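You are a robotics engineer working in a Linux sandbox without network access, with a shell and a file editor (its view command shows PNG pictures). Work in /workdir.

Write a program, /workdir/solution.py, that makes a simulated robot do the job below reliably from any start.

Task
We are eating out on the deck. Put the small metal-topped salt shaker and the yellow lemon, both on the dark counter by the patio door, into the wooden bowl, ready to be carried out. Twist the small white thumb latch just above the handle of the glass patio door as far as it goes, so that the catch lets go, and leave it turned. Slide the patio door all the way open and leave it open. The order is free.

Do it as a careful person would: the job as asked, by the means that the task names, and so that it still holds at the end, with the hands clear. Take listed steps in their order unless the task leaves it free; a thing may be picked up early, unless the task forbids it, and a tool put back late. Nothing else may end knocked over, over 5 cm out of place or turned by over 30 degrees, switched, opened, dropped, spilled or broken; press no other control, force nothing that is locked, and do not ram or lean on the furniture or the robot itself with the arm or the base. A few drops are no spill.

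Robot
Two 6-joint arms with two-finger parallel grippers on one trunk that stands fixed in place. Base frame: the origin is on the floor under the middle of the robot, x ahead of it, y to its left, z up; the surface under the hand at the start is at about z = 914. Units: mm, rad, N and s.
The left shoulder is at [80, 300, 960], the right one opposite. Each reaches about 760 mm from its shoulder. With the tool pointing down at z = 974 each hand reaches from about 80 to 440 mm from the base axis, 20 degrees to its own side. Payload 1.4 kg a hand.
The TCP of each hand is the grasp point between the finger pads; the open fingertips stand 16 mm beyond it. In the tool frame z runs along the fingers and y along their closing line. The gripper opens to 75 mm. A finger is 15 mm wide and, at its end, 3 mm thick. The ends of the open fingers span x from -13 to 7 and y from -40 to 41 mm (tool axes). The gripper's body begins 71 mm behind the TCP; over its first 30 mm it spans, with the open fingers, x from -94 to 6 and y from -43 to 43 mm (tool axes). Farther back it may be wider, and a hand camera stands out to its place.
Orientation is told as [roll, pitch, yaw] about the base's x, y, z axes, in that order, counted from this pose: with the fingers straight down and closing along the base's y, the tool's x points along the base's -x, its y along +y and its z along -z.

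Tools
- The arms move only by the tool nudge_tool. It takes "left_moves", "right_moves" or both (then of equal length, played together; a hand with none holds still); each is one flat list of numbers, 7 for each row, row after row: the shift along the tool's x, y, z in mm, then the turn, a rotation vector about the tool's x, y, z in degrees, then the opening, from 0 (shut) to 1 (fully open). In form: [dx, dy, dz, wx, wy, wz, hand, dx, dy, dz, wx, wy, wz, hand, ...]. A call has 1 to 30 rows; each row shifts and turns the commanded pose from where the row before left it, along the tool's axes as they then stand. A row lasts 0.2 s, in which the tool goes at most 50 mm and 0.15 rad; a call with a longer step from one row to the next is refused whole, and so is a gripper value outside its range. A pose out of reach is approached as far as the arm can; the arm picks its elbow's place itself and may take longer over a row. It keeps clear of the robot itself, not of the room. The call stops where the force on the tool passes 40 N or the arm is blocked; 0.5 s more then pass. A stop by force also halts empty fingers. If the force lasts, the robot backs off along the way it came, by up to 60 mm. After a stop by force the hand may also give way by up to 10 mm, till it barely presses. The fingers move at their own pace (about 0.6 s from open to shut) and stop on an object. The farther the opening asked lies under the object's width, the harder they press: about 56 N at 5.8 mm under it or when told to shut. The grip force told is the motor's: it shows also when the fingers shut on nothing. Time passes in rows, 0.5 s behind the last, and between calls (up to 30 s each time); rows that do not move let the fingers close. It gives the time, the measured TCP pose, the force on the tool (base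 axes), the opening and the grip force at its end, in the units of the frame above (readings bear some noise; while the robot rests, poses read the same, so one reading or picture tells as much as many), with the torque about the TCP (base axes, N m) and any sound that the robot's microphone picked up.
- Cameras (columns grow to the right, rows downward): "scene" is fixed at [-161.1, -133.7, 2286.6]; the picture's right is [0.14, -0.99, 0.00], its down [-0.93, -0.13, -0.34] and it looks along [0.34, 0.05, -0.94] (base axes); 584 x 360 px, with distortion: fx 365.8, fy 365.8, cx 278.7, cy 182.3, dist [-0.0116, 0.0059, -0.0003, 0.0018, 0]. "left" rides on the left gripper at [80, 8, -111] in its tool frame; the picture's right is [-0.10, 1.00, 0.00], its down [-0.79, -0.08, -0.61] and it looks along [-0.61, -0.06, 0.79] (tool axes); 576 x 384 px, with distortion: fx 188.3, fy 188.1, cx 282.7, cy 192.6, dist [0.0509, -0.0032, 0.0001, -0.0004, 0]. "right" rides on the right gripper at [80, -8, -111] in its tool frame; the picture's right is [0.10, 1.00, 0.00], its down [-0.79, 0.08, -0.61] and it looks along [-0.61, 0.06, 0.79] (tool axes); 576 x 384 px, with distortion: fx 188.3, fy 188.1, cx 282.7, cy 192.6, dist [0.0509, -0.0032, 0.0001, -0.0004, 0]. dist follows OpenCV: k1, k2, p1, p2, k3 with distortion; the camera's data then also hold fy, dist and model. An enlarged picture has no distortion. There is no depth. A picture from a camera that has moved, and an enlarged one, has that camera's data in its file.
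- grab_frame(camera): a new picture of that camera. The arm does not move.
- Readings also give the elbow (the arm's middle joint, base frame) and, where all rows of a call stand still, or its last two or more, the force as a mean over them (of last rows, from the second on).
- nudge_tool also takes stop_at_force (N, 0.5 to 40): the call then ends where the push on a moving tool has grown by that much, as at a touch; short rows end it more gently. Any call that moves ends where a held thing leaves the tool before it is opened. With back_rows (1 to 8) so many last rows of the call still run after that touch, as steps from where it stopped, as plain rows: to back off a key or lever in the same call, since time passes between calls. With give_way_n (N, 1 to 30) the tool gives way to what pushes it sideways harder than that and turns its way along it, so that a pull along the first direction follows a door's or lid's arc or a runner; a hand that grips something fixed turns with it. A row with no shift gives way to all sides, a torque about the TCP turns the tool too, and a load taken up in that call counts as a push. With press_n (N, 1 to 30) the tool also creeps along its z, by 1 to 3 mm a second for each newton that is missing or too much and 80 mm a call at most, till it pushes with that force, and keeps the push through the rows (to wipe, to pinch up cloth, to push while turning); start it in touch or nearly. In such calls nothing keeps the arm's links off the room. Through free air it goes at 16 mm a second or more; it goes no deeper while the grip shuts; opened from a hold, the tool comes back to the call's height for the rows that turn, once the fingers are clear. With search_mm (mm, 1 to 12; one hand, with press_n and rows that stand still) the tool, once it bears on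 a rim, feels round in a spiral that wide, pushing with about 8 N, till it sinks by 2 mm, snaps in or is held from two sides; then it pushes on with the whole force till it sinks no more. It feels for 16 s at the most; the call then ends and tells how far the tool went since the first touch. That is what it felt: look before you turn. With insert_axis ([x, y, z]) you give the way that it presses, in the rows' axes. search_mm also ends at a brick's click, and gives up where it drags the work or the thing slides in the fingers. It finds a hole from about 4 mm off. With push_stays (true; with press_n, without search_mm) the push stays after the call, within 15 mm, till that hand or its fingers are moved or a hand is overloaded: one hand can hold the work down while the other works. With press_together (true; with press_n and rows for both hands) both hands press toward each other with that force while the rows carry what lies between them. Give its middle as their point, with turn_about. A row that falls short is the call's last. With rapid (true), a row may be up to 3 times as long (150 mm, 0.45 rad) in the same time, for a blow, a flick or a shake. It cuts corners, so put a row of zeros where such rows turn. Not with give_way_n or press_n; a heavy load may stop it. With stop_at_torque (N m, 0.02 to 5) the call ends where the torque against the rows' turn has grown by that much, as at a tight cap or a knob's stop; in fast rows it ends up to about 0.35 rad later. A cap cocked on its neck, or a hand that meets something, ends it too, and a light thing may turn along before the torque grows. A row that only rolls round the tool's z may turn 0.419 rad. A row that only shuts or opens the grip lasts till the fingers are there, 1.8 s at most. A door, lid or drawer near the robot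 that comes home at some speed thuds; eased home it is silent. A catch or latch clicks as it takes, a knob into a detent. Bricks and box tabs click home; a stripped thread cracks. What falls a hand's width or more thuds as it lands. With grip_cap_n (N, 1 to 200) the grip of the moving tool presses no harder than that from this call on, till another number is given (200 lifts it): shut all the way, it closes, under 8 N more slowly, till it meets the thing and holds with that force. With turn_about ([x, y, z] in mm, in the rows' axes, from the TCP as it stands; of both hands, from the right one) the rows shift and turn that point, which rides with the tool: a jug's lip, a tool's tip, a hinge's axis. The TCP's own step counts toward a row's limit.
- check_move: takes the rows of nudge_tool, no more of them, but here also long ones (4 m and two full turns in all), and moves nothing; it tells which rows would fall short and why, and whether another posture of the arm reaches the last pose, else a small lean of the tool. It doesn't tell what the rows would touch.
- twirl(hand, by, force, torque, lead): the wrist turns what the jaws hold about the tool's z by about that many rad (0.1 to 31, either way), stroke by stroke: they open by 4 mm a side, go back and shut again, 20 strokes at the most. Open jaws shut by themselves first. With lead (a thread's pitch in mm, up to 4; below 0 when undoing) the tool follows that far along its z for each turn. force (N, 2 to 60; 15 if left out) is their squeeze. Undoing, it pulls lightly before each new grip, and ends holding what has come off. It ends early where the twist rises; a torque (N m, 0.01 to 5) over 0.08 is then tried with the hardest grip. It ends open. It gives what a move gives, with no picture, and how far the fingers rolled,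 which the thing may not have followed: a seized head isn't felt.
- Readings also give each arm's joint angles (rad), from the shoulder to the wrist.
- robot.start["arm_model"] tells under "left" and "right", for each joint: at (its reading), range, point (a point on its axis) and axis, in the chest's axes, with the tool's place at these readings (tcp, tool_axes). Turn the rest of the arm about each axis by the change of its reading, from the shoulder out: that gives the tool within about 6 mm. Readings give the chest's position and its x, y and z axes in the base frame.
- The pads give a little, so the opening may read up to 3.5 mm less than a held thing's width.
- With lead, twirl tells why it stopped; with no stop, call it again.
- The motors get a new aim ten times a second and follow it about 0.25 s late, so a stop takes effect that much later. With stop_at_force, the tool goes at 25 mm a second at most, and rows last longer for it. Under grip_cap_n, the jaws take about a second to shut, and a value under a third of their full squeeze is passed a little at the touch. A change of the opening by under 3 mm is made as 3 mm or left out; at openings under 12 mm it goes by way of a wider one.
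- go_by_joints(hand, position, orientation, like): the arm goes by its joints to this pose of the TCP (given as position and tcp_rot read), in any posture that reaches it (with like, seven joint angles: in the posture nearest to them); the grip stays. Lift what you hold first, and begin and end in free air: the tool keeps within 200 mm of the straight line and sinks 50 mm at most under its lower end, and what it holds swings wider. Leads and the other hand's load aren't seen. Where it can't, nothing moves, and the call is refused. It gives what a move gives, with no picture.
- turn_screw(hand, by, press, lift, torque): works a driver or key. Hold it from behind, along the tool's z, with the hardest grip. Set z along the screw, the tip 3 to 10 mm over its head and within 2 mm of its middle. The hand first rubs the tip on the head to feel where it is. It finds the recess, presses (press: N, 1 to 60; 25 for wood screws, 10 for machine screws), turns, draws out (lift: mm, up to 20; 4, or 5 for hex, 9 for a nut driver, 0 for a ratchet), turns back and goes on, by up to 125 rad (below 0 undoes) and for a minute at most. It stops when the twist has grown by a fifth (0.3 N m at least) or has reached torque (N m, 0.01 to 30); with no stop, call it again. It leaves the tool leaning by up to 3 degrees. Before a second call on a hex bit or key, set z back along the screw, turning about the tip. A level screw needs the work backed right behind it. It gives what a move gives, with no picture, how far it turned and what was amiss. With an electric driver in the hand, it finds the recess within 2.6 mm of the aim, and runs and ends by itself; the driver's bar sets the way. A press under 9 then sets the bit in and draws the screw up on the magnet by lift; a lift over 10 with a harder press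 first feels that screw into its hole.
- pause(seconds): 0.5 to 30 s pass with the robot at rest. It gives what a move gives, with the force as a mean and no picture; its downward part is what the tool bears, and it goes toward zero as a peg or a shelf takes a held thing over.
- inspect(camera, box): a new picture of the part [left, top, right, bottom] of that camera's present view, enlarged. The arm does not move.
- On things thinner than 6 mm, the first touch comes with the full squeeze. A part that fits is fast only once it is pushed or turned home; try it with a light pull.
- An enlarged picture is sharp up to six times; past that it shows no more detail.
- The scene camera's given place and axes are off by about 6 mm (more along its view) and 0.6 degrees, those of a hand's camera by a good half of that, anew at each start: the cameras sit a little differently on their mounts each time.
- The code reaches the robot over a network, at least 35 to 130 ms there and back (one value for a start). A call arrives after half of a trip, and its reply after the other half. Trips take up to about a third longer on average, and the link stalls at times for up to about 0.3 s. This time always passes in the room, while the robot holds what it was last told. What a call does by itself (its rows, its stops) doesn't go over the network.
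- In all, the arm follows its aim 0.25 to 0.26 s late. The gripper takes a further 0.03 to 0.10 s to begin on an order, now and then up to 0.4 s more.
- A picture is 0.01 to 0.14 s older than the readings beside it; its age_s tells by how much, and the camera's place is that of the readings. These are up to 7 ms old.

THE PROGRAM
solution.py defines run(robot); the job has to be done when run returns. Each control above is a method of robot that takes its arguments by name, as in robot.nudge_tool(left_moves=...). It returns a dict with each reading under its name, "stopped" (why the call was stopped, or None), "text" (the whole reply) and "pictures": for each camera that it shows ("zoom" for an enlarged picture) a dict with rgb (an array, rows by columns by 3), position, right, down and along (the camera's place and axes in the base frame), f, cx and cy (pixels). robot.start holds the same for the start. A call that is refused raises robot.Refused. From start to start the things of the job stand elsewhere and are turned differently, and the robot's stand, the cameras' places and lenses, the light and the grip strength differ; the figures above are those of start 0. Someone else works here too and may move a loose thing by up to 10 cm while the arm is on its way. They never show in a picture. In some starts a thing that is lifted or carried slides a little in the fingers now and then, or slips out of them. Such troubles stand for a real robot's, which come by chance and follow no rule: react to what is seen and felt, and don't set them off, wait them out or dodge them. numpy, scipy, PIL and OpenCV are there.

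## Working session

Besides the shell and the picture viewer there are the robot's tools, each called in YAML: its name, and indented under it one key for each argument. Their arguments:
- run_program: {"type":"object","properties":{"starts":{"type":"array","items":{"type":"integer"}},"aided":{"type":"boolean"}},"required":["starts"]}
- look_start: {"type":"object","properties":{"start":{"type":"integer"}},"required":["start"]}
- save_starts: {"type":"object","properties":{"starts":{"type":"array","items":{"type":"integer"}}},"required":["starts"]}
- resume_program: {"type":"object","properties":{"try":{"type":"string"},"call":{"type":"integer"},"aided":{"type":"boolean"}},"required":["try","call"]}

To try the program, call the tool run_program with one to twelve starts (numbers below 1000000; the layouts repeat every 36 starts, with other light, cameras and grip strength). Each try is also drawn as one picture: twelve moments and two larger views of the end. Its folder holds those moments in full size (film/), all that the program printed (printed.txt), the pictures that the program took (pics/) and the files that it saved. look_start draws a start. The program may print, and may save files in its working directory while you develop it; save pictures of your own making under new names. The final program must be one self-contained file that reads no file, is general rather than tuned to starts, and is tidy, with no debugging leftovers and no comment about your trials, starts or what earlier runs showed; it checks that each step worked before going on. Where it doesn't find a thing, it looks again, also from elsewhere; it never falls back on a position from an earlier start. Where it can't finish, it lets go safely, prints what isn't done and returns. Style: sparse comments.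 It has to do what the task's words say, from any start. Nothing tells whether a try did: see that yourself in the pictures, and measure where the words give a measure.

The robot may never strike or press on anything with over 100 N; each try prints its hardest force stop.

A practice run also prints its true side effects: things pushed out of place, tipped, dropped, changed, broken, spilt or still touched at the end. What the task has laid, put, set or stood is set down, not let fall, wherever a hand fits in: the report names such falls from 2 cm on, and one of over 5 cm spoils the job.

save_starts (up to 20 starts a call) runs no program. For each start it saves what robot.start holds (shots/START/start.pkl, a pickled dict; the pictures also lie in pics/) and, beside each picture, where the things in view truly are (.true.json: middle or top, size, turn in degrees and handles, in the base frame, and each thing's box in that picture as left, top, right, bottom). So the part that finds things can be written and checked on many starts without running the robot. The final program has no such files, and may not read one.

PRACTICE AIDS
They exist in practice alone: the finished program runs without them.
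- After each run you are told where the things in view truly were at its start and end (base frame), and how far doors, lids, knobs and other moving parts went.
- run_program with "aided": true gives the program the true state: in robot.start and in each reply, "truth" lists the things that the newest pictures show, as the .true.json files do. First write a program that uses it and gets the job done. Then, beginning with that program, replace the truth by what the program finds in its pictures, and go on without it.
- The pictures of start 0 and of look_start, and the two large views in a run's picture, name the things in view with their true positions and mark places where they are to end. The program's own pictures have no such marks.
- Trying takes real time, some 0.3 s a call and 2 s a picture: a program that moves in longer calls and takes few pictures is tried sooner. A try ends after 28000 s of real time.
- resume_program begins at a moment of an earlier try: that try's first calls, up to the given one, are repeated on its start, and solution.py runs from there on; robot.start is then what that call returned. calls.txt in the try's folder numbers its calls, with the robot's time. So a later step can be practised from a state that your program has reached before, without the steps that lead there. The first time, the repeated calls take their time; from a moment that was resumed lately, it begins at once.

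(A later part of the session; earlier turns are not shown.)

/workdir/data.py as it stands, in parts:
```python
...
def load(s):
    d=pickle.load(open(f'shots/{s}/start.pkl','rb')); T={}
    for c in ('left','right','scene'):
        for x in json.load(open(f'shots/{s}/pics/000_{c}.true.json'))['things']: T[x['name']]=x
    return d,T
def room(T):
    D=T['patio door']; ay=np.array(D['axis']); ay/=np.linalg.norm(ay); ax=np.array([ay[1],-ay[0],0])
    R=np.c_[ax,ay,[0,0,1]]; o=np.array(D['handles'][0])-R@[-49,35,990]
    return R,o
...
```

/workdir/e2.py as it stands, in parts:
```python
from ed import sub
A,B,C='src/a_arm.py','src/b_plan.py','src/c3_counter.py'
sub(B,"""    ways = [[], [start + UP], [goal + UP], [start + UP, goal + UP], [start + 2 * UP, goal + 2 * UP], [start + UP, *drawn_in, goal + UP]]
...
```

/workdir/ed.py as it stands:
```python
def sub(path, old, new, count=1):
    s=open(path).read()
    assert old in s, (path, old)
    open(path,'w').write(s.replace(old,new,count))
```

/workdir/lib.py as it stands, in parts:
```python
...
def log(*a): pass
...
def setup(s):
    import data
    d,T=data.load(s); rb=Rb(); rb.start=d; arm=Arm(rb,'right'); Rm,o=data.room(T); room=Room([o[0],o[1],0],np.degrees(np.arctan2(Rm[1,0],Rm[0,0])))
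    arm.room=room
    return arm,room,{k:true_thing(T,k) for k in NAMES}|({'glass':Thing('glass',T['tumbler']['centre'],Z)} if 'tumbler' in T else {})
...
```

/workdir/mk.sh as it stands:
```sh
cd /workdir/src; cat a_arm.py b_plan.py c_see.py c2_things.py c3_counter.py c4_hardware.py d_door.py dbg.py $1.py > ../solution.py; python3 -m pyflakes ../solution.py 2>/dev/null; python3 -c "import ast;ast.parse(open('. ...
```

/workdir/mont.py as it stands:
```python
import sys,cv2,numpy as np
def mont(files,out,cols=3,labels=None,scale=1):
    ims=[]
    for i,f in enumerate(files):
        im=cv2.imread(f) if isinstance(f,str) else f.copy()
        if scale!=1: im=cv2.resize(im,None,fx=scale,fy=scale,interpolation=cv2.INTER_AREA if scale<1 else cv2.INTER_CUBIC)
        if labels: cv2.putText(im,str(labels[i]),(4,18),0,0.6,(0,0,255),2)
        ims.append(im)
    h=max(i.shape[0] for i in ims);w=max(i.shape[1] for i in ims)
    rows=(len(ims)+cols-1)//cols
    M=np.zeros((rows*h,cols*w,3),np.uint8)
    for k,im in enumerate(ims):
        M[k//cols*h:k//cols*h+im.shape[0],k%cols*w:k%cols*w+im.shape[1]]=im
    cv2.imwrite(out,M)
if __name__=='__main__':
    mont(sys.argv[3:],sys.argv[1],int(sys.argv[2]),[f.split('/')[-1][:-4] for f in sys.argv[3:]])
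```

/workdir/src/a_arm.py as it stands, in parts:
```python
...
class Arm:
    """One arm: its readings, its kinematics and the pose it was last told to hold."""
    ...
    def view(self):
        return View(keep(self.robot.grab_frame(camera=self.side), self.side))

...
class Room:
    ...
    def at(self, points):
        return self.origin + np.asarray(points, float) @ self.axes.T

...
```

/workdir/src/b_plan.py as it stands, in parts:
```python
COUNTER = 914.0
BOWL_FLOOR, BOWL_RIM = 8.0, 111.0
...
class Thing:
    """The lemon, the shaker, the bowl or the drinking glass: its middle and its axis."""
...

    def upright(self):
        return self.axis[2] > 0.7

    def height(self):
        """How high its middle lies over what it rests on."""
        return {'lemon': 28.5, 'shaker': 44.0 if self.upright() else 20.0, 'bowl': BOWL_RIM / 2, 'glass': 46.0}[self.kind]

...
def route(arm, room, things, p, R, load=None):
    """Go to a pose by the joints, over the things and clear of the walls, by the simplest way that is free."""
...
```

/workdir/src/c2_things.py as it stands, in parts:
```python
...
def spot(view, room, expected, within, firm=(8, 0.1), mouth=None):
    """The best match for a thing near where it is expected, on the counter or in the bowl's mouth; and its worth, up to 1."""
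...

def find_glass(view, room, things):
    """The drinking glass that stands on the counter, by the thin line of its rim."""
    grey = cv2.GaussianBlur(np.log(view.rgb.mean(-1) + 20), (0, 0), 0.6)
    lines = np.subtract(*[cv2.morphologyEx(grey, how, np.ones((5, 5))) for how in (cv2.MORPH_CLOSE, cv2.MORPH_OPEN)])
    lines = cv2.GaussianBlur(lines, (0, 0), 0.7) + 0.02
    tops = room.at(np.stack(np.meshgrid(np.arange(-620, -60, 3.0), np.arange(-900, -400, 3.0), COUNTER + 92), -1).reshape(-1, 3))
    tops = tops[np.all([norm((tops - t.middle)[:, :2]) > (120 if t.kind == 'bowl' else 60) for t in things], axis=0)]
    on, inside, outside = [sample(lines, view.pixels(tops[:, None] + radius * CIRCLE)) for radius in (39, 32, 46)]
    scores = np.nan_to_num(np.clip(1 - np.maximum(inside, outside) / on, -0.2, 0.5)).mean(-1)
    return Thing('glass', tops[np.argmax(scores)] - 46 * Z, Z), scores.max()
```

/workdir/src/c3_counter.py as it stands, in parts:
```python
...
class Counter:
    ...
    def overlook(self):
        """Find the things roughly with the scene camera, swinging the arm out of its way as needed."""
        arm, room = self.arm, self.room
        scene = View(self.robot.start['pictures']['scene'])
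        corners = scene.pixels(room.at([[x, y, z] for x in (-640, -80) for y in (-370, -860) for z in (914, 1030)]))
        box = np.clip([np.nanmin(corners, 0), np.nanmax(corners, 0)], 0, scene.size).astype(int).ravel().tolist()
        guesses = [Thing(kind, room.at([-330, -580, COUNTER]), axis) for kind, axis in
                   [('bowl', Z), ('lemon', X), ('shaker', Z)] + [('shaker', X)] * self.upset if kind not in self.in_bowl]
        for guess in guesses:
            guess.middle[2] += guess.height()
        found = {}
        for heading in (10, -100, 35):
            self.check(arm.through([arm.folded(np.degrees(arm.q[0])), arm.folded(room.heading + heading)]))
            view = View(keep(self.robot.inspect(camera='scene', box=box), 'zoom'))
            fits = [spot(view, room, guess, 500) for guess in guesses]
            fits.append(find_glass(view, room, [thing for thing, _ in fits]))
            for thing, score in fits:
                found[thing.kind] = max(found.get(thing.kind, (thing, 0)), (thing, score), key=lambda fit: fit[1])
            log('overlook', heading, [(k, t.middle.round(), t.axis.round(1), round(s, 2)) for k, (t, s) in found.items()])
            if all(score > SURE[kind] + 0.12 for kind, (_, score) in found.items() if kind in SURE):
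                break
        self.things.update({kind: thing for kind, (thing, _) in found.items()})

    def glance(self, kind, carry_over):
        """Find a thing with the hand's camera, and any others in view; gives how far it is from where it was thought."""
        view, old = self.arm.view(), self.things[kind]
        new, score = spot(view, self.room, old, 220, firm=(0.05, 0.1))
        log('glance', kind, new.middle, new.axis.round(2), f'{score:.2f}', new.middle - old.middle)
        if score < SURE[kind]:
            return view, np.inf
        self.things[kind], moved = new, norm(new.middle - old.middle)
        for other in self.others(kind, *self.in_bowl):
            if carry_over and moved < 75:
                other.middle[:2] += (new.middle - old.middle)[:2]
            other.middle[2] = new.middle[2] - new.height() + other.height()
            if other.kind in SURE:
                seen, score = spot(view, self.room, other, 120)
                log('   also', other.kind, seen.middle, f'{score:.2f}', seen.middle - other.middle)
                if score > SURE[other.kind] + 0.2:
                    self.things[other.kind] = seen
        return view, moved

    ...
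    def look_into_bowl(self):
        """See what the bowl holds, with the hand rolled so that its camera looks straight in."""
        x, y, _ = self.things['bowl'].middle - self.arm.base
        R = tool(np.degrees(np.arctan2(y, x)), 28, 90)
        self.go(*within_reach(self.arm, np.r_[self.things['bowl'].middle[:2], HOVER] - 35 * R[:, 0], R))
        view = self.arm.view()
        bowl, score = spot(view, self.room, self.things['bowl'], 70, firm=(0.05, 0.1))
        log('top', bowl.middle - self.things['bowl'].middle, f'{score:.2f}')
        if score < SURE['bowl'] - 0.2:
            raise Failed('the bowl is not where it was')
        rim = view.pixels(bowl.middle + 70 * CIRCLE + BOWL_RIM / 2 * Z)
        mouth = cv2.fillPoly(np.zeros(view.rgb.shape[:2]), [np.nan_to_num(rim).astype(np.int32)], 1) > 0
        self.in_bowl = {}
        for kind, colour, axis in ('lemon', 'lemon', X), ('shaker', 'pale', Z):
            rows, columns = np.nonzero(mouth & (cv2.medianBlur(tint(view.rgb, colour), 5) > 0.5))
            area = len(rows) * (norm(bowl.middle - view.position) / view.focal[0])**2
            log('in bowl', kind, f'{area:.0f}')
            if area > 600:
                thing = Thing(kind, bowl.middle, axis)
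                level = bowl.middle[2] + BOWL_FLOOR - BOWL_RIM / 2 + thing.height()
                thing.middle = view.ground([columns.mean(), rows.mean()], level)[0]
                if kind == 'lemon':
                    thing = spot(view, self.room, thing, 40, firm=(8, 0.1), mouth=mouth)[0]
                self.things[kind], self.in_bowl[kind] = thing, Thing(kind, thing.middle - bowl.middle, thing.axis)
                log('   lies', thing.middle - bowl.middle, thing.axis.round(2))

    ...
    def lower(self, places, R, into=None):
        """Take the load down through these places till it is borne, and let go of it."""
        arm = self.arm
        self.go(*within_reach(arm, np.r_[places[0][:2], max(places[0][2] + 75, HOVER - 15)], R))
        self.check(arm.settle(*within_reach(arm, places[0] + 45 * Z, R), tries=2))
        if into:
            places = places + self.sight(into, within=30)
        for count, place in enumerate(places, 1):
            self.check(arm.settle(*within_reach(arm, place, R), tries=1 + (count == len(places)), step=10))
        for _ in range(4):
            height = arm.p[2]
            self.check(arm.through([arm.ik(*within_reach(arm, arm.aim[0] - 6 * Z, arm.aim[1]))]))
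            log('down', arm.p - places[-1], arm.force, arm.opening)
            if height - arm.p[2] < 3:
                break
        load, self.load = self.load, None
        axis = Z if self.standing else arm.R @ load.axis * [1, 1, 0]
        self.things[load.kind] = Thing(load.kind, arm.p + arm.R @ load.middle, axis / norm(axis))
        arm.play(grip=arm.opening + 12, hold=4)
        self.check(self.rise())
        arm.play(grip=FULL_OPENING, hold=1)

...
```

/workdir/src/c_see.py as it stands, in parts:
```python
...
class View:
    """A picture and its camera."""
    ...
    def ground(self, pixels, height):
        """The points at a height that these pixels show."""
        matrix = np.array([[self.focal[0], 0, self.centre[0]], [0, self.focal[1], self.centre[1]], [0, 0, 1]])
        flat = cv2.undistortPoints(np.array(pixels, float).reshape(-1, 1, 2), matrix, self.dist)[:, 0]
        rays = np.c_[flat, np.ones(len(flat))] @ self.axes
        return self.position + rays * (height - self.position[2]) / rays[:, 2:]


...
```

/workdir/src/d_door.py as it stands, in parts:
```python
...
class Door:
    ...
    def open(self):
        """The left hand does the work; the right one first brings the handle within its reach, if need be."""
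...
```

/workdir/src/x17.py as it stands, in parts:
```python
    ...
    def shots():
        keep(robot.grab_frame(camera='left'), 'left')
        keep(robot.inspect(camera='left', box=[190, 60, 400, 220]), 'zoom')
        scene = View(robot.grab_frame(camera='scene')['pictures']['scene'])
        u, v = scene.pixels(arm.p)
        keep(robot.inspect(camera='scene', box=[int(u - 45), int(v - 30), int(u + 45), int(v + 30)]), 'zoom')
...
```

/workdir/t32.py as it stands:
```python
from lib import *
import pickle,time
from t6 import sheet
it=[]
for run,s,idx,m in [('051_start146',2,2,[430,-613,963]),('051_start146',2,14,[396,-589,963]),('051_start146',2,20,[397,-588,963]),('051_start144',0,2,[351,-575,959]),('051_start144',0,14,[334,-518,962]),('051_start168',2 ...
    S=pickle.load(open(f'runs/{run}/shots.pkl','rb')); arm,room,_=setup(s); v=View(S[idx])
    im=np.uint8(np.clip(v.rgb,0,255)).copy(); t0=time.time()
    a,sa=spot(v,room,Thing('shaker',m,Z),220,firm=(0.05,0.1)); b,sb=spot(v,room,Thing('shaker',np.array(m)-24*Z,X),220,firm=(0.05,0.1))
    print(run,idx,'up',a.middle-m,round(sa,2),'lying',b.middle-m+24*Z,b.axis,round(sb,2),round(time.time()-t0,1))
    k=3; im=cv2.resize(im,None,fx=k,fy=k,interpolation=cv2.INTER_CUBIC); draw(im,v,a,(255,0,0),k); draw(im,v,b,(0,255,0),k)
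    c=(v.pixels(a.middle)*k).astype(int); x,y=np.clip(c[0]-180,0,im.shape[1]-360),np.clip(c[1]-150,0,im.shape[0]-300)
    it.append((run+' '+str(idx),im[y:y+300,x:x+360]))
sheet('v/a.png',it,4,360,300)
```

View /workdir/v/a.png

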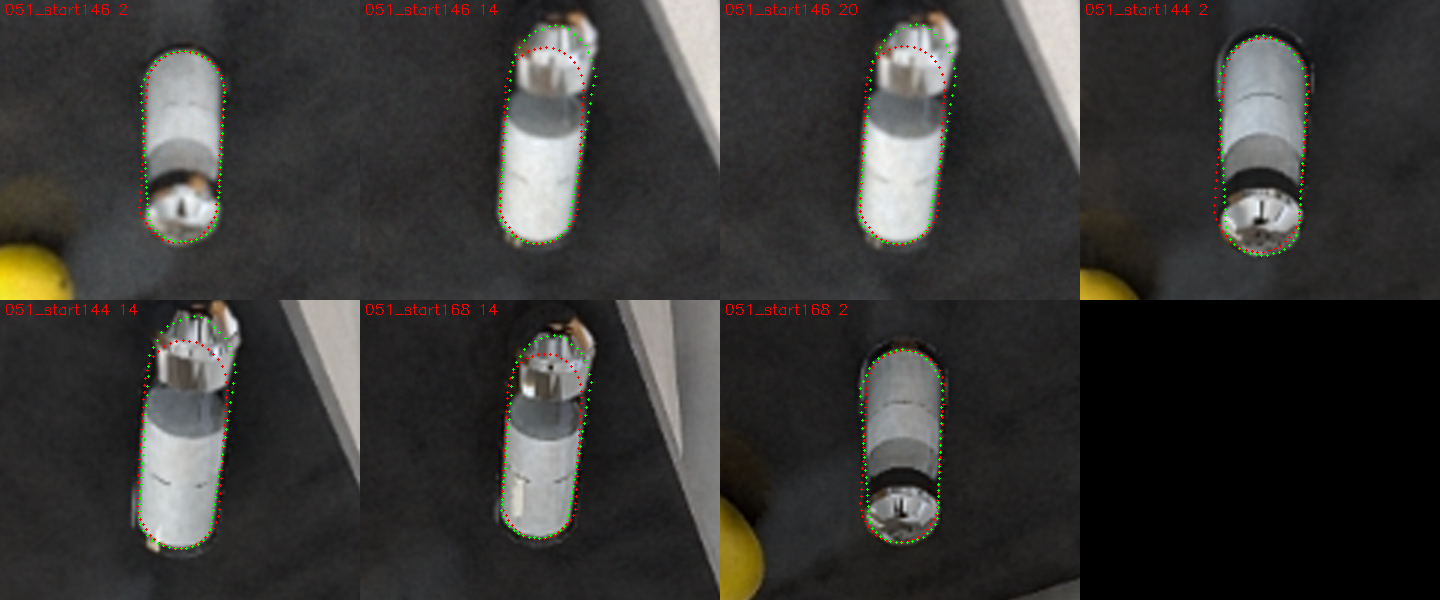

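```bash
cd /workdir; cat > e3.py <<'E'
from ed import sub
A,B,C='src/a_arm.py','src/b_plan.py','src/c3_counter.py'
sub(C,"""        new, score = spot(view, self.room, old, 220, firm=(0.05, 0.1))
        log('glance'""","""        new, score = spot(view, self.room, old, 220, firm=(0.05, 0.1))
        if kind == 'shaker' and self.upset:
            new, score = standing_or_lying(view, self.room, old)
        log('glance'""")
sub('src/c2_things.py',"""def find_glass(""","""def standing_or_lying(view, room, shaker):
    \"\"\"Find a shaker that may have fallen over. Lying end on, it has the outline of one that stands too low.\"\"\"
    level = shaker.middle[2] - shaker.height()
    standing, lying = [spot(view, room, Thing.resting('shaker', shaker.middle, level, axis), 220, firm=(0.05, 0.1)) for axis in (Z, X)]
    return standing if standing[1] > lying[1] - 0.15 and standing[0].middle[2] - standing[0].height() > level - 16 else lying


def find_glass(""")
sub(B,"""    def upright(self):""","""    @classmethod
    def resting(cls, kind, place, level, axis):
        thing = cls(kind, place, axis)
        thing.middle[2] = level + thing.height()
        return thing

    def upright(self):""")
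sub(C,"""        guesses = [Thing(kind, room.at([-330, -580, COUNTER]), axis) for kind, axis in
                   [('bowl', Z), ('lemon', X), ('shaker', Z)] + [('shaker', X)] * self.upset if kind not in self.in_bowl]
        for guess in guesses:
            guess.middle[2] += guess.height()
""","""        guesses = [Thing.resting(kind, room.at([-330, -580, 0]), COUNTER, axis) for kind, axis in
                   [('bowl', Z), ('lemon', X), ('shaker', Z)] + [('shaker', X)] * self.upset if kind not in self.in_bowl]
""")
sub(C,"""                thing = Thing(kind, bowl.middle, axis)
                level = bowl.middle[2] + BOWL_FLOOR - BOWL_RIM / 2 + thing.height()
                thing.middle = view.ground([columns.mean(), rows.mean()], level)[0]
""","""                thing = Thing.resting(kind, bowl.middle, bowl.middle[2] + BOWL_FLOOR - BOWL_RIM / 2, axis)
                thing.middle = view.ground([columns.mean(), rows.mean()], thing.middle[2])[0]
""")
sub(C,"        for _ in range(4):\n            height = arm.p[2]","        for _ in range(6):\n            height = arm.p[2]")
E
python3 e3.py; cat >> t32.py <<'E'
for run,s,idx,m in [('051_start146',2,2,[430,-613,963]),('051_start146',2,14,[396,-589,963]),('051_start144',0,2,[351,-575,959]),('051_start144',0,14,[334,-518,962]),('051_start168',24,14,[390,-520,957]),('051_start168',24,2,[440,-585,957])]:
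    S=pickle.load(open(f'runs/{run}/shots.pkl','rb')); arm,room,_=setup(s); t,sc=standing_or_lying(View(S[idx]),room,Thing('shaker',m,Z)); print(idx,t.axis,sc)
E
python3 t32.py | tail -6; sh mk.sh e_main
```

```text
2 [0. 0. 1.] 0.8032604853312174
14 [-0.75  0.67  0.  ] 0.8374142646789551
2 [0. 0. 1.] 0.7273722754584419
14 [-0.75  0.66  0.  ] 0.814755810631646
14 [-0.82  0.57  0.  ] 0.8454522026909722
2 [0. 0. 1.] 0.7264995045132108
```

run_program:
  starts: [169,170,171,172,173,174,175,177,179,180,160,185]

```text
start 169: the program ran to its end; ended at 580 s after 371 calls; force stops 34, the hardest at 51 N; side effects: none; picture: runs/052_start169/film.png
truly, at the start (base frame, mm): salt shaker middle [433.0, -620.0, 958.0], turned 40.0 degrees; wooden bowl middle [214.0, -648.0, 970.0], turned 137.0 degrees; lemon middle [424.0, -756.0, 942.0], turned -155.0 degrees; patio door latch middle [721.0, -152.0, 1132.0], turned to -0.0 degrees (shut 0.0, open 50.0); patio door middle [748.0, 247.0, 993.0], slid to 0.0 (shut 0.0, open 740.0)
truly, at the end (base frame, mm): salt shaker middle [188.0, -653.0, 967.0], turned -61.0 degrees; wooden bowl middle [214.0, -648.0, 970.0], turned 137.0 degrees; lemon middle [233.0, -637.0, 951.0], turned 100.0 degrees; patio door latch middle [721.0, 578.0, 1141.0], turned to 49.9 degrees (shut 0.0, open 50.0); patio door middle [748.0, 980.0, 993.0], slid to 732.9 (shut 0.0, open 740.0); tumbler middle [400.0, -867.0, 960.0], turned -90.0 degrees
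truly, parts that move: patio door latch turns from 0 (shut) to 50 (open) degrees: -0 at the start, -0 to 50 on the way, 49.9 at the end; patio door slides from 0 (shut) to 740 (open) mm: 0 at the start, 0 to 732.9 on the way, 732.9 at the end; top counter drawer slides from 0 (shut) to 400 (open) mm: 0 at the start, 0 to 0 on the way, 0 at the end; fan wall switch turns from -6 (shut) to 6 (open) degrees: 6 at the start, 6 to 6 on the way, 6 at the end; counter light switch turns from -6 (shut) to 6 (open) degrees: 6 at the start, 6 to 6 on the way, 6 at the end; middle counter drawer slides from 0 (shut) to 400 (open) mm: 0 at the start, 0 to 0 on the way, 0 at the end
t 580.1 stops 74

start 170: the program ran to its end; ended at 273 s after 174 calls; force stops 0; side effects: patio door was not taken as far as it goes; picture: runs/052_start170/film.png
truly, at the start (base frame, mm): salt shaker middle [329.0, -541.0, 958.0], turned -6.0 degrees; wooden bowl middle [45.0, -655.0, 970.0], turned -54.0 degrees; lemon middle [258.0, -688.0, 942.0], turned -133.0 degrees; patio door latch middle [571.0, -102.0, 1132.0], turned to -0.0 degrees (shut 0.0, open 50.0); patio door middle [598.0, 297.0, 993.0], slid to 0.0 (shut 0.0, open 740.0)
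truly, at the end (base frame, mm): salt shaker middle [329.0, -541.0, 958.0], turned -6.0 degrees; wooden bowl middle [45.0, -655.0, 970.0], turned -54.0 degrees; lemon middle [258.0, -688.0, 942.0], turned -133.0 degrees; patio door latch middle [571.0, -102.0, 1132.0], turned to -0.0 degrees (shut 0.0, open 50.0); patio door middle [598.0, 297.0, 993.0], slid to 0.0 (shut 0.0, open 740.0)
truly, parts that move: patio door latch turns from 0 (shut) to 50 (open) degrees: -0 at the start, -0 to -0 on the way, -0 at the end; patio door slides from 0 (shut) to 740 (open) mm: 0 at the start, 0 to 0 on the way, 0 at the end
Trying again: the bowl is nowhere to be seen.
Trying again: the bowl is nowhere to be seen.
Trying again: the bowl is nowhere to be seen.
Trying again: the bowl is nowhere to be seen.
Trying again: the bowl is nowhere to be seen.
Trying again: the bowl is nowhere to be seen.
Trying again: the bowl is nowhere to be seen.
The lemon and the shaker are not both in the bowl: a pose is out of reach.
The door is not unlatched and fully open: a pose is out of reach.
t 273.2 stops 0

start 171: the program ran to its end; ended at 536 s after 357 calls; force stops 10, the hardest at 45 N; side effects: none; picture: runs/052_start171/film.png
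truly, at the start (base frame, mm): salt shaker middle [381.0, -637.0, 958.0], turned 95.0 degrees; wooden bowl middle [158.0, -678.0, 970.0], turned 133.0 degrees; lemon middle [375.0, -726.0, 942.0], turned 99.0 degrees; patio door latch middle [671.0, -102.0, 1132.0], turned to -0.0 degrees (shut 0.0, open 50.0); patio door middle [698.0, 297.0, 993.0], slid to 0.0 (shut 0.0, open 740.0)
truly, at the end (base frame, mm): salt shaker middle [177.0, -678.0, 966.0], turned 120.0 degrees; wooden bowl middle [154.0, -678.0, 970.0], turned 132.0 degrees; lemon middle [130.0, -679.0, 951.0], turned 103.0 degrees; patio door latch middle [671.0, 635.0, 1141.0], turned to 49.9 degrees (shut 0.0, open 50.0); patio door middle [698.0, 1037.0, 993.0], slid to 740.0 (shut 0.0, open 740.0)
truly, parts that move: patio door latch turns from 0 (shut) to 50 (open) degrees: -0 at the start, -0 to 50 on the way, 49.9 at the end; patio door slides from 0 (shut) to 740 (open) mm: 0 at the start, 0 to 740 on the way, 740 at the end; top counter drawer slides from 0 (shut) to 400 (open) mm: 0 at the start, 0 to 0 on the way, 0 at the end; fan wall switch turns from -6 (shut) to 6 (open) degrees: 6 at the start, 6 to 6 on the way, 6 at the end; counter light switch turns from -6 (shut) to 6 (open) degrees: 6 at the start, 6 to 6 on the way, 6 at the end; middle counter drawer slides from 0 (shut) to 400 (open) mm: 0 at the start, 0 to 0 on the way, 0 at the end
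t 535.9 stops 78

start 172: the program crashed; ended at 16 s after 8 calls; force stops 0; side effects: patio door was not taken as far as it goes; picture: runs/052_start172/film.png
truly, at the start (base frame, mm): salt shaker middle [366.0, -665.0, 958.0], turned 144.0 degrees; wooden bowl middle [101.0, -704.0, 970.0], turned -93.0 degrees; lemon middle [350.0, -779.0, 942.0], turned 148.0 degrees; patio door latch middle [621.0, -152.0, 1132.0], turned to -0.0 degrees (shut 0.0, open 50.0); patio door middle [648.0, 247.0, 993.0], slid to 0.0 (shut 0.0, open 740.0); top counter drawer middle [203.0, -877.0, 802.0], slid to 0.0 (shut 0.0, open 400.0); tumbler middle [300.0, -932.0, 960.0], turned -90.0 degrees
truly, at the end (base frame, mm): salt shaker middle [366.0, -665.0, 958.0], turned 144.0 degrees; wooden bowl middle [101.0, -704.0, 970.0], turned -93.0 degrees; lemon middle [350.0, -779.0, 942.0], turned 148.0 degrees; patio door latch middle [621.0, -152.0, 1132.0], turned to -0.0 degrees (shut 0.0, open 50.0); patio door middle [648.0, 247.0, 993.0], slid to 0.0 (shut 0.0, open 740.0)
truly, parts that move: patio door latch turns from 0 (shut) to 50 (open) degrees: -0 at the start, -0 to -0 on the way, -0 at the end; patio door slides from 0 (shut) to 740 (open) mm: 0 at the start, 0 to 0 on the way, 0 at the end; top counter drawer slides from 0 (shut) to 400 (open) mm: 0 at the start, 0 to 0 on the way, 0 at the end
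t 15.3 stops 0
Traceback (most recent call last):
  File "solution.py", line 1154, in run
    try: job(robot)
         ~~~^^^^^^^
  File "solution.py", line 1187, in job
    room = left.room = right.room = survey(robot, [right, left])
                                    ~~~~~~^^^^^^^^^^^^^^^^^^^^^^
  File "solution.py", line 1174, in survey
    raise Failed('the door and the counter are nowhere to be seen')
<run_path>.Failed: the door and the counter are nowhere to be seen

start 173: the program ran to its end; ended at 412 s after 262 calls; force stops 13, the hardest at 40 N; side effects: none; picture: runs/052_start173/film.png
truly, at the start (base frame, mm): salt shaker middle [461.0, -458.0, 958.0], turned -130.0 degrees; wooden bowl middle [294.0, -609.0, 970.0], turned 32.0 degrees; lemon middle [463.0, -668.0, 942.0], turned -93.0 degrees; patio door latch middle [671.0, -52.0, 1132.0], turned to -0.0 degrees (shut 0.0, open 50.0); patio door middle [698.0, 347.0, 993.0], slid to 0.0 (shut 0.0, open 740.0); top counter drawer middle [253.0, -777.0, 802.0], slid to 0.0 (shut 0.0, open 400.0); tumbler middle [384.0, -800.0, 960.0], turned -90.0 degrees
truly, at the end (base frame, mm): salt shaker middle [269.0, -614.0, 966.0], turned -95.0 degrees; wooden bowl middle [291.0, -609.0, 970.0], turned 35.0 degrees; lemon middle [313.0, -600.0, 950.0], turned -70.0 degrees; patio door latch middle [671.0, 673.0, 1141.0], turned to 49.9 degrees (shut 0.0, open 50.0); patio door middle [698.0, 1076.0, 993.0], slid to 728.6 (shut 0.0, open 740.0); tumbler middle [384.0, -800.0, 960.0], turned -90.0 degrees; fan wall switch middle [633.0, -746.0, 1092.0], turned to 6.0 degrees (shut -6.0, open 6.0); cookbook middle [455.0, -716.0, 1468.0], turned -91.0 degrees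; top counter drawer middle [253.0, -777.0, 802.0], slid to 0.0 (shut 0.0, open 400.0)
truly, parts that move: patio door latch turns from 0 (shut) to 50 (open) degrees: -0 at the start, -0 to 50 on the way, 49.9 at the end; patio door slides from 0 (shut) to 740 (open) mm: 0 at the start, 0 to 728.6 on the way, 728.6 at the end; top counter drawer slides from 0 (shut) to 400 (open) mm: 0 at the start, 0 to 0 on the way, 0 at the end; counter light switch turns from -6 (shut) to 6 (open) degrees: 6 at the start, 6 to 6 on the way, 6 at the end; fan wall switch turns from -6 (shut) to 6 (open) degrees: 6 at the start, 6 to 6 on the way, 6 at the end; middle counter drawer slides from 0 (shut) to 400 (open) mm: 0 at the start, 0 to 0 on the way, 0 at the end
t 411.5 stops 54

start 174: the program ran to its end; ended at 456 s after 292 calls; force stops 5, the hardest at 40 N; side effects: none; picture: runs/052_start174/film.png
truly, at the start (base frame, mm): salt shaker middle [395.0, -638.0, 958.0], turned -70.0 degrees; wooden bowl middle [119.0, -699.0, 970.0], turned -21.0 degrees; lemon middle [403.0, -799.0, 942.0], turned 121.0 degrees; patio door latch middle [621.0, -152.0, 1132.0], turned to -0.0 degrees (shut 0.0, open 50.0); patio door middle [648.0, 247.0, 993.0], slid to 0.0 (shut 0.0, open 740.0); top counter drawer middle [203.0, -877.0, 802.0], slid to 0.0 (shut 0.0, open 400.0); tumbler middle [300.0, -954.0, 960.0], turned -90.0 degrees
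truly, at the end (base frame, mm): salt shaker middle [100.0, -695.0, 966.0], turned 174.0 degrees; wooden bowl middle [122.0, -697.0, 970.0], turned -23.0 degrees; lemon middle [148.0, -689.0, 951.0], turned 98.0 degrees; patio door latch middle [621.0, 585.0, 1141.0], turned to 49.9 degrees (shut 0.0, open 50.0); patio door middle [648.0, 987.0, 993.0], slid to 740.0 (shut 0.0, open 740.0)
truly, parts that move: patio door latch turns from 0 (shut) to 50 (open) degrees: -0 at the start, -0 to 50 on the way, 49.9 at the end; patio door slides from 0 (shut) to 740 (open) mm: 0 at the start, 0 to 740 on the way, 740 at the end; top counter drawer slides from 0 (shut) to 400 (open) mm: 0 at the start, 0 to 0 on the way, 0 at the end; fan wall switch turns from -6 (shut) to 6 (open) degrees: 6 at the start, 6 to 6 on the way, 6 at the end; counter light switch turns from -6 (shut) to 6 (open) degrees: 6 at the start, 6 to 6 on the way, 6 at the end; middle counter drawer slides from 0 (shut) to 400 (open) mm: 0 at the start, 0 to 0 on the way, 0 at the end
t 455.6 stops 59

start 175: the program ran to its end; ended at 482 s after 317 calls; force stops 5, the hardest at 43 N; side effects: none; picture: runs/052_start175/film.png
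truly, at the start (base frame, mm): salt shaker middle [422.0, -659.0, 958.0], turned -156.0 degrees; wooden bowl middle [124.0, -704.0, 970.0], turned 92.0 degrees; lemon middle [374.0, -750.0, 942.0], turned -147.0 degrees; patio door latch middle [671.0, -152.0, 1132.0], turned to -0.0 degrees (shut 0.0, open 50.0); patio door middle [698.0, 247.0, 993.0], slid to 0.0 (shut 0.0, open 740.0); tumbler middle [285.0, -900.0, 960.0], turned -90.0 degrees; top counter drawer middle [253.0, -877.0, 802.0], slid to 0.0 (shut 0.0, open 400.0)
truly, at the end (base frame, mm): salt shaker middle [106.0, -707.0, 966.0], turned 83.0 degrees; wooden bowl middle [128.0, -707.0, 970.0], turned 87.0 degrees; lemon middle [155.0, -707.0, 951.0], turned 94.0 degrees; patio door latch middle [671.0, 585.0, 1141.0], turned to 49.9 degrees (shut 0.0, open 50.0); patio door middle [698.0, 987.0, 993.0], slid to 740.0 (shut 0.0, open 740.0)
truly, parts that move: patio door latch turns from 0 (shut) to 50 (open) degrees: -0 at the start, -0 to 50 on the way, 49.9 at the end; patio door slides from 0 (shut) to 740 (open) mm: 0 at the start, 0 to 740 on the way, 740 at the end; top counter drawer slides from 0 (shut) to 400 (open) mm: 0 at the start, 0 to 0 on the way, 0 at the end; fan wall switch turns from -6 (shut) to 6 (open) degrees: 6 at the start, 6 to 6 on the way, 6 at the end; counter light switch turns from -6 (shut) to 6 (open) degrees: 6 at the start, 6 to 6 on the way, 6 at the end; middle counter drawer slides from 0 (shut) to 400 (open) mm: 0 at the start, 0 to 0 on the way, 0 at the end
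t 482.4 stops 66

start 177: the program ran to its end; ended at 687 s after 450 calls; force stops 32, the hardest at 52 N; side effects: none; picture: runs/052_start177/film.png
truly, at the start (base frame, mm): salt shaker middle [427.0, -543.0, 958.0], turned -22.0 degrees; wooden bowl middle [173.0, -704.0, 970.0], turned 58.0 degrees; lemon middle [483.0, -739.0, 942.0], turned -98.0 degrees; patio door latch middle [721.0, -152.0, 1132.0], turned to -0.0 degrees (shut 0.0, open 50.0); patio door middle [748.0, 247.0, 993.0], slid to 0.0 (shut 0.0, open 740.0); top counter drawer middle [303.0, -877.0, 802.0], slid to 0.0 (shut 0.0, open 400.0); tumbler middle [353.0, -900.0, 960.0], turned -90.0 degrees
truly, at the end (base frame, mm): salt shaker middle [151.0, -709.0, 966.0], turned -139.0 degrees; wooden bowl middle [173.0, -704.0, 970.0], turned 58.0 degrees; lemon middle [199.0, -697.0, 951.0], turned -87.0 degrees; patio door latch middle [721.0, 585.0, 1141.0], turned to 49.9 degrees (shut 0.0, open 50.0); patio door middle [748.0, 987.0, 993.0], slid to 740.0 (shut 0.0, open 740.0)
truly, parts that move: patio door latch turns from 0 (shut) to 50 (open) degrees: -0 at the start, -0 to 50 on the way, 49.9 at the end; patio door slides from 0 (shut) to 740 (open) mm: 0 at the start, 0 to 740 on the way, 740 at the end; top counter drawer slides from 0 (shut) to 400 (open) mm: 0 at the start, 0 to 0 on the way, 0 at the end; fan wall switch turns from -6 (shut) to 6 (open) degrees: 6 at the start, 6 to 6 on the way, 6 at the end; counter light switch turns from -6 (shut) to 6 (open) degrees: 6 at the start, 6 to 6 on the way, 6 at the end; middle counter drawer slides from 0 (shut) to 400 (open) mm: 0 at the start, 0 to 0 on the way, 0 at the end
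t 687.2 stops 100

start 179: the program ran to its end; ended at 319 s after 223 calls; force stops 5, the hardest at 43 N; side effects: none; picture: runs/052_start179/film.png
truly, at the start (base frame, mm): salt shaker middle [369.0, -636.0, 958.0], turned -155.0 degrees; wooden bowl middle [168.0, -660.0, 970.0], turned -87.0 degrees; lemon middle [408.0, -741.0, 942.0], turned -49.0 degrees; patio door latch middle [621.0, -102.0, 1132.0], turned to -0.0 degrees (shut 0.0, open 50.0); patio door middle [648.0, 297.0, 993.0], slid to 0.0 (shut 0.0, open 740.0)
truly, at the end (base frame, mm): salt shaker middle [191.0, -663.0, 966.0], turned -115.0 degrees; wooden bowl middle [168.0, -660.0, 970.0], turned -88.0 degrees; lemon middle [144.0, -647.0, 950.0], turned -105.0 degrees; patio door latch middle [621.0, 635.0, 1141.0], turned to 49.9 degrees (shut 0.0, open 50.0); patio door middle [648.0, 1037.0, 993.0], slid to 740.0 (shut 0.0, open 740.0); fan wall switch middle [583.0, -796.0, 1092.0], turned to 6.0 degrees (shut -6.0, open 6.0)
truly, parts that move: patio door latch turns from 0 (shut) to 50 (open) degrees: -0 at the start, -0 to 50 on the way, 49.9 at the end; patio door slides from 0 (shut) to 740 (open) mm: 0 at the start, 0 to 740 on the way, 740 at the end; top counter drawer slides from 0 (shut) to 400 (open) mm: 0 at the start, 0 to 0 on the way, 0 at the end; fan wall switch turns from -6 (shut) to 6 (open) degrees: 6 at the start, 6 to 6 on the way, 6 at the end; counter light switch turns from -6 (shut) to 6 (open) degrees: 6 at the start, 6 to 6 on the way, 6 at the end; middle counter drawer slides from 0 (shut) to 400 (open) mm: 0 at the start, 0 to 0 on the way, 0 at the end
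t 319.3 stops 11

start 180: the program ran to its end; ended at 399 s after 270 calls; force stops 4, the hardest at 41 N; side effects: none; picture: runs/052_start180/film.png
truly, at the start (base frame, mm): salt shaker middle [359.0, -577.0, 958.0], turned -38.0 degrees; wooden bowl middle [131.0, -691.0, 970.0], turned 84.0 degrees; lemon middle [406.0, -753.0, 942.0], turned -28.0 degrees; patio door latch middle [621.0, -102.0, 1132.0], turned to -0.0 degrees (shut 0.0, open 50.0); patio door middle [648.0, 297.0, 993.0], slid to 0.0 (shut 0.0, open 740.0); tumbler middle [300.0, -818.0, 960.0], turned -90.0 degrees; top counter drawer middle [203.0, -827.0, 802.0], slid to 0.0 (shut 0.0, open 400.0)
truly, at the end (base frame, mm): salt shaker middle [152.0, -690.0, 968.0], turned 5.0 degrees; wooden bowl middle [131.0, -691.0, 970.0], turned 84.0 degrees; lemon middle [105.0, -691.0, 950.0], turned -82.0 degrees; patio door latch middle [621.0, 635.0, 1141.0], turned to 49.9 degrees (shut 0.0, open 50.0); patio door middle [648.0, 1037.0, 993.0], slid to 740.0 (shut 0.0, open 740.0); tumbler middle [300.0, -818.0, 960.0], turned -90.0 degrees; fan wall switch middle [583.0, -796.0, 1092.0], turned to 6.0 degrees (shut -6.0, open 6.0); cookbook middle [405.0, -766.0, 1468.0], turned -91.0 degrees
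truly, parts that move: patio door latch turns from 0 (shut) to 50 (open) degrees: -0 at the start, -0 to 50 on the way, 49.9 at the end; patio door slides from 0 (shut) to 740 (open) mm: 0 at the start, 0 to 740 on the way, 740 at the end; top counter drawer slides from 0 (shut) to 400 (open) mm: 0 at the start, 0 to 0 on the way, 0 at the end; fan wall switch turns from -6 (shut) to 6 (open) degrees: 6 at the start, 6 to 6 on the way, 6 at the end; counter light switch turns from -6 (shut) to 6 (open) degrees: 6 at the start, 6 to 6 on the way, 6 at the end; middle counter drawer slides from 0 (shut) to 400 (open) mm: 0 at the start, 0 to 0 on the way, 0 at the end
t 399.2 stops 30

start 160: the program ran to its end; ended at 769 s after 501 calls; force stops 16, the hardest at 40 N; side effects: none; picture: runs/052_start160/film.png
truly, at the start (base frame, mm): salt shaker middle [463.0, -642.0, 958.0], turned 138.0 degrees; wooden bowl middle [234.0, -670.0, 970.0], turned -125.0 degrees; lemon middle [456.0, -728.0, 942.0], turned 8.0 degrees; patio door latch middle [671.0, -102.0, 1132.0], turned to -0.0 degrees (shut 0.0, open 50.0); patio door middle [698.0, 297.0, 993.0], slid to 0.0 (shut 0.0, open 740.0); top counter drawer middle [253.0, -827.0, 802.0], slid to 0.0 (shut 0.0, open 400.0)
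truly, at the end (base frame, mm): salt shaker middle [221.0, -668.0, 966.0], turned 110.0 degrees; wooden bowl middle [234.0, -670.0, 970.0], turned -125.0 degrees; lemon middle [465.0, -740.0, 942.0], turned 10.0 degrees; patio door latch middle [671.0, 634.0, 1141.0], turned to 49.9 degrees (shut 0.0, open 50.0); patio door middle [698.0, 1037.0, 993.0], slid to 739.3 (shut 0.0, open 740.0)
truly, parts that move: patio door latch turns from 0 (shut) to 50 (open) degrees: -0 at the start, -0 to 50 on the way, 49.9 at the end; patio door slides from 0 (shut) to 740 (open) mm: 0 at the start, 0 to 739.3 on the way, 739.3 at the end; top counter drawer slides from 0 (shut) to 400 (open) mm: 0 at the start, 0 to 0 on the way, 0 at the end; fan wall switch turns from -6 (shut) to 6 (open) degrees: 6 at the start, 6 to 6 on the way, 6 at the end; counter light switch turns from -6 (shut) to 6 (open) degrees: 6 at the start, 6 to 6 on the way, 6 at the end; middle counter drawer slides from 0 (shut) to 400 (open) mm: 0 at the start, 0 to 0 on the way, 0 at the end
Trying again: the hand was stopped: stopped in row 7 (right hand): the arm was blocked (forearm on something outside); the commanded pose is now the measured one.
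Trying again: a pose is out of reach.
Trying again: the hand was stopped: stopped in row 4 (right hand): the force on the tool passed its limit at 40 N (the readings are from after the stop); the commanded pose is now the measured one.
Trying again: the hand was stopped: stopped in row 4 (right hand): the force on the tool passed its limit at 40 N (the readings are from after the stop); the commanded pose is now the measured one.
Trying again: the hand was stopped: stopped in row 4 (right hand): the force on the tool passed its limit at 40 N (the readings are from after the stop); the commanded pose is now the measured one.
Trying again: the hand was stopped: stopped in row 4 (right hand): the arm was blocked; the commanded pose is now the measured one.
Trying again: the hand was stopped: stopped in row 6 (right hand): the arm was blocked; the commanded pose is now the measured one.
Trying again: the hand was stopped: stopped in row 5 (right hand): the arm was blocked; the commanded pose is now the measured one.
Trying again: the hand was stopped: stopped in row 8 (right hand): the arm was blocked; the commanded pose is now the measured one.
Trying again: the hand was stopped: stopped in row 3 (right hand): the arm was blocked; the commanded pose is now the measured one.
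Trying again: the hand was stopped: stopped in row 4 (right hand): the arm was blocked; the commanded pose is now the measured one.
Trying again: the hand was stopped: stopped in row 6 (right hand): the arm was blocked; the commanded pose is now the measured one.
The lemon and the shaker are not both in the bowl: every attempt went wrong.
t 769.3 stops 98

start 185: the program ran to its end; ended at 537 s after 353 calls; force stops 5, the hardest at 40 N; side effects: none; picture: runs/052_start185/film.png
truly, at the start (base frame, mm): salt shaker middle [448.0, -596.0, 958.0], turned 21.0 degrees; wooden bowl middle [255.0, -690.0, 970.0], turned -123.0 degrees; lemon middle [456.0, -739.0, 942.0], turned -92.0 degrees; patio door latch middle [671.0, -102.0, 1132.0], turned to -0.0 degrees (shut 0.0, open 50.0); patio door middle [698.0, 297.0, 993.0], slid to 0.0 (shut 0.0, open 740.0); top counter drawer middle [253.0, -827.0, 802.0], slid to 0.0 (shut 0.0, open 400.0); tumbler middle [350.0, -888.0, 960.0], turned -90.0 degrees
truly, at the end (base frame, mm): salt shaker middle [278.0, -688.0, 966.0], turned 61.0 degrees; wooden bowl middle [255.0, -693.0, 970.0], turned -119.0 degrees; lemon middle [229.0, -693.0, 951.0], turned -85.0 degrees; patio door latch middle [671.0, 635.0, 1141.0], turned to 49.9 degrees (shut 0.0, open 50.0); patio door middle [698.0, 1037.0, 993.0], slid to 740.0 (shut 0.0, open 740.0); tumbler middle [350.0, -888.0, 960.0], turned -90.0 degrees
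truly, parts that move: patio door latch turns from 0 (shut) to 50 (open) degrees: -0 at the start, -0 to 50 on the way, 49.9 at the end; patio door slides from 0 (shut) to 740 (open) mm: 0 at the start, 0 to 740 on the way, 740 at the end; top counter drawer slides from 0 (shut) to 400 (open) mm: 0 at the start, 0 to 0 on the way, 0 at the end; fan wall switch turns from -6 (shut) to 6 (open) degrees: 6 at the start, 6 to 6 on the way, 6 at the end; counter light switch turns from -6 (shut) to 6 (open) degrees: 6 at the start, 6 to 6 on the way, 6 at the end; middle counter drawer slides from 0 (shut) to 400 (open) mm: 0 at the start, 0 to 0 on the way, 0 at the end
Trying again: the hand was stopped: stopped in row 7 (right hand): the arm was blocked; the commanded pose is now the measured one.
Trying again: the hand was stopped: stopped in row 3 (right hand): the arm was blocked; the commanded pose is now the measured one.
t 537.1 stops 62
```

```bash
cd /workdir; head -5 runs/052_start170/log.txt | cut -c1-250; head -5 runs/052_start172/log.txt; ls runs/052_start170/pics | head -8; python3 mont.py v/a.png 2 runs/052_start170/film/00*.png runs/052_start172/film/00*.png $(ls runs/052_start172/pics/*scene.png | tail -2); for s in 160 185; do grep -n -B6 -m2 "STOP" runs/052_start$s/log.txt | cut -c1-200; grep room runs/052_start$s/log.txt; done
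```

```text
   10 pic 0 scene
   15 pic 1 scene
   15 room [ 720.  -173.2   -0. ] -66.7624 0.4235517
   18 pic 2 zoom
   18 overlook 10 [('bowl', array([ 57., -99., 970.]), array([0., 0., 1.]), 0), ('lemon', array([ 57., -99., 942.]), array([1., 0., 0.]), 0), ('shaker', array([-28.,  33., 958.]), array([0., 0., 1.]), np.float64(0.32)), ('glass', array([-209.,  -87.,
   10 pic 0 scene
   15 pic 1 scene
   15 room [ 708.6 -260.3    0. ] 9.393600000000001 0.34630123
000_left.json
000_left.png
000_right.json
000_right.png
000_scene.json
000_scene.png
006_scene.json
006_scene.png
11-   17 in bowl shaker 370
12-   20 pic 3 right
13-   20 glance lemon [ 459.1 -746.7  973. ] [1. 0. 0.] 0.96 [-0.5 -3.5  5.3]
14-   20    also bowl [ 231.1 -687.2 1000. ] 0.49 [-1.8  5.2  0.1]
15-   20    also shaker [ 450.1 -660.1  988.5] 0.39 [-9.5  4.1 -0. ]
16-   20 plan lemon [ 451.6 -748.6  975.1] 22.6
17:   23 STOP right stopped in row 7 (right hand): the arm was blocked (forearm on something outside); the com
--
55-   64 in bowl shaker 663
56-   64    lies [-86.5 -47.9  -3.5] [0. 0. 1.]
57-   67 pic 13 right
58-   67 glance lemon [ 471.2 -766.3  966. ] [1.  0.2 0. ] 0.98 [ 1.7 -9.9 -1.1]
59-   67    also bowl [ 231.2 -701.3  993.1] 0.42 [-1.1 -7.9  0. ]
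60-   67 plan lemon [ 463.3 -767.4  966.8] 13.6
61:   69 STOP right stopped in row 4 (right hand): the force on the tool passed its limit at 40 N (the reading
    7 room [692.6 -80.5  -0. ] -0.7400000000000001 0.7620189
55-   63   settle [ 0.   0.4 -0.5] [-1. 13.  1. -5. -3. -4.] [-3.  4. -7.  4.  5. -2.]
56-   63 pic 11 right
57-   63 sight shaker [ 450.6 -595.1  962.1] [0. 0. 1.] 0.65 [-0.4 -1.9 -2.3]
58-   64   settle [-2.   2.2 -3. ] [-2.  9. -3. -0.  1. -3.] [-3.  8.  1.  0. -2. -1.]
59-   65   settle [2.8 0.9 1.8] [-4. 14. -2. -0.  0. -4.] [-1. -2. -6.  0.  0. -0.]
60-   69 gripped 37.4 [-2.1  0.3  6.5] [-2.   1.3 -0.6]
61:   73 STOP right stopped in row 7 (right hand): the arm was blocked; the commanded pose is now the measured
62-   73 TROUBLE the hand was stopped: stopped in row 7 (right hand): the arm was blocked; the commanded pose is now the measured one
63:   74 STOP right stopped in row 3 (right hand): the arm was blocked; the commanded pose is now the measured
    7 room [678.4 -82.   -0. ] -0.7599999999999998 0.7229315
```

View /workdir/v/a.png

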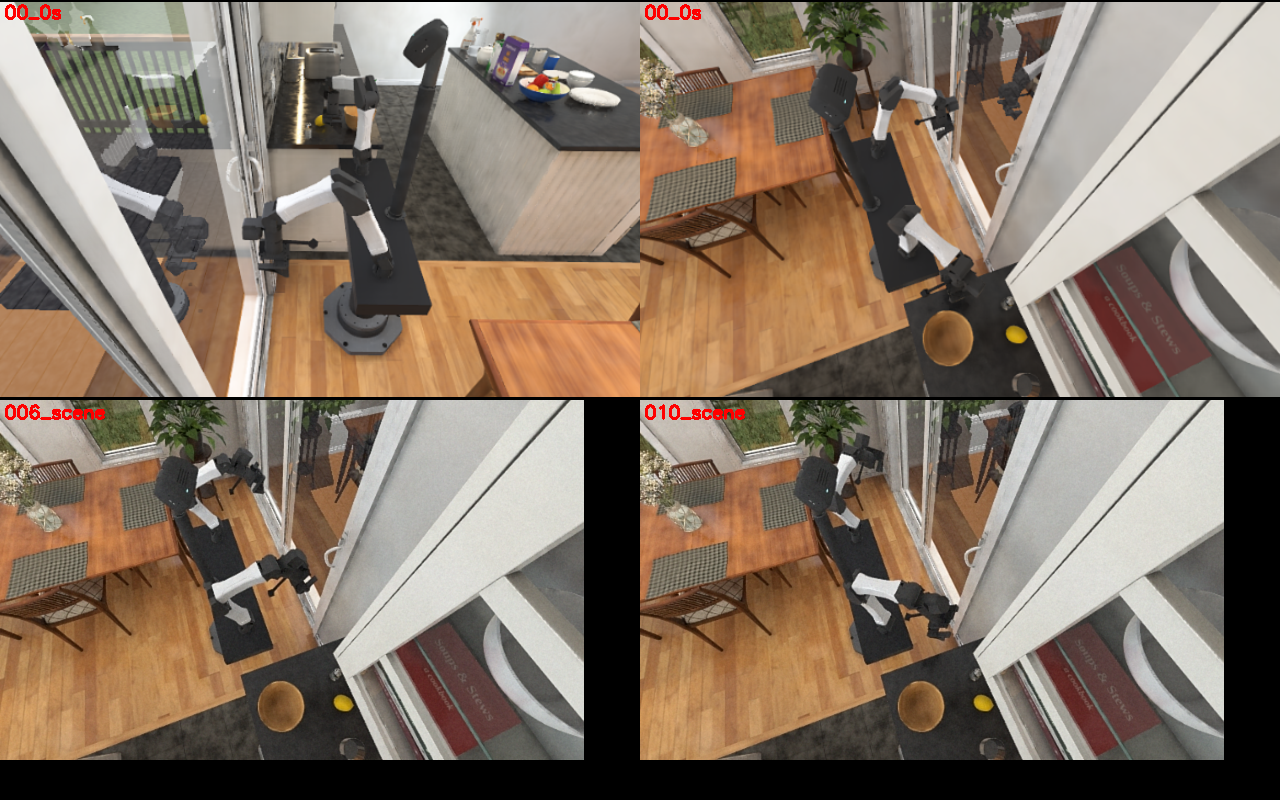

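save_starts:
  starts: [170,172,1008,1009,1010,1011,1012,1013,1016,1017,1018,1019,1020,1021,1022,1025,1026,1027,1029,1030]

```text
shots/170: start.pkl, pics/000_scene.true.json, pics/000_right.true.json, pics/000_left.true.json
shots/172: start.pkl, pics/000_scene.true.json, pics/000_right.true.json, pics/000_left.true.json
shots/1008: start.pkl, pics/000_scene.true.json, pics/000_right.true.json, pics/000_left.true.json
shots/1009: start.pkl, pics/000_scene.true.json, pics/000_right.true.json, pics/000_left.true.json
shots/1010: start.pkl, pics/000_scene.true.json, pics/000_right.true.json, pics/000_left.true.json
shots/1011: start.pkl, pics/000_scene.true.json, pics/000_right.true.json, pics/000_left.true.json
shots/1012: start.pkl, pics/000_scene.true.json, pics/000_right.true.json, pics/000_left.true.json
shots/1013: start.pkl, pics/000_scene.true.json, pics/000_right.true.json, pics/000_left.true.json
shots/1016: start.pkl, pics/000_scene.true.json, pics/000_right.true.json, pics/000_left.true.json
shots/1017: start.pkl, pics/000_scene.true.json, pics/000_right.true.json, pics/000_left.true.json
shots/1018: start.pkl, pics/000_scene.true.json, pics/000_right.true.json, pics/000_left.true.json
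shots/1019: start.pkl, pics/000_scene.true.json, pics/000_right.true.json, pics/000_left.true.json
shots/1020: start.pkl, pics/000_scene.true.json, pics/000_right.true.json, pics/000_left.true.json
shots/1021: start.pkl, pics/000_scene.true.json, pics/000_right.true.json, pics/000_left.true.json
shots/1022: start.pkl, pics/000_scene.true.json, pics/000_right.true.json, pics/000_left.true.json
shots/1025: start.pkl, pics/000_scene.true.json, pics/000_right.true.json, pics/000_left.true.json
shots/1026: start.pkl, pics/000_scene.true.json, pics/000_right.true.json, pics/000_left.true.json
shots/1027: start.pkl, pics/000_scene.true.json, pics/000_right.true.json, pics/000_left.true.json
shots/1029: start.pkl, pics/000_scene.true.json, pics/000_right.true.json, pics/000_left.true.json
start 1030: the simulator could not run this start; take another
```

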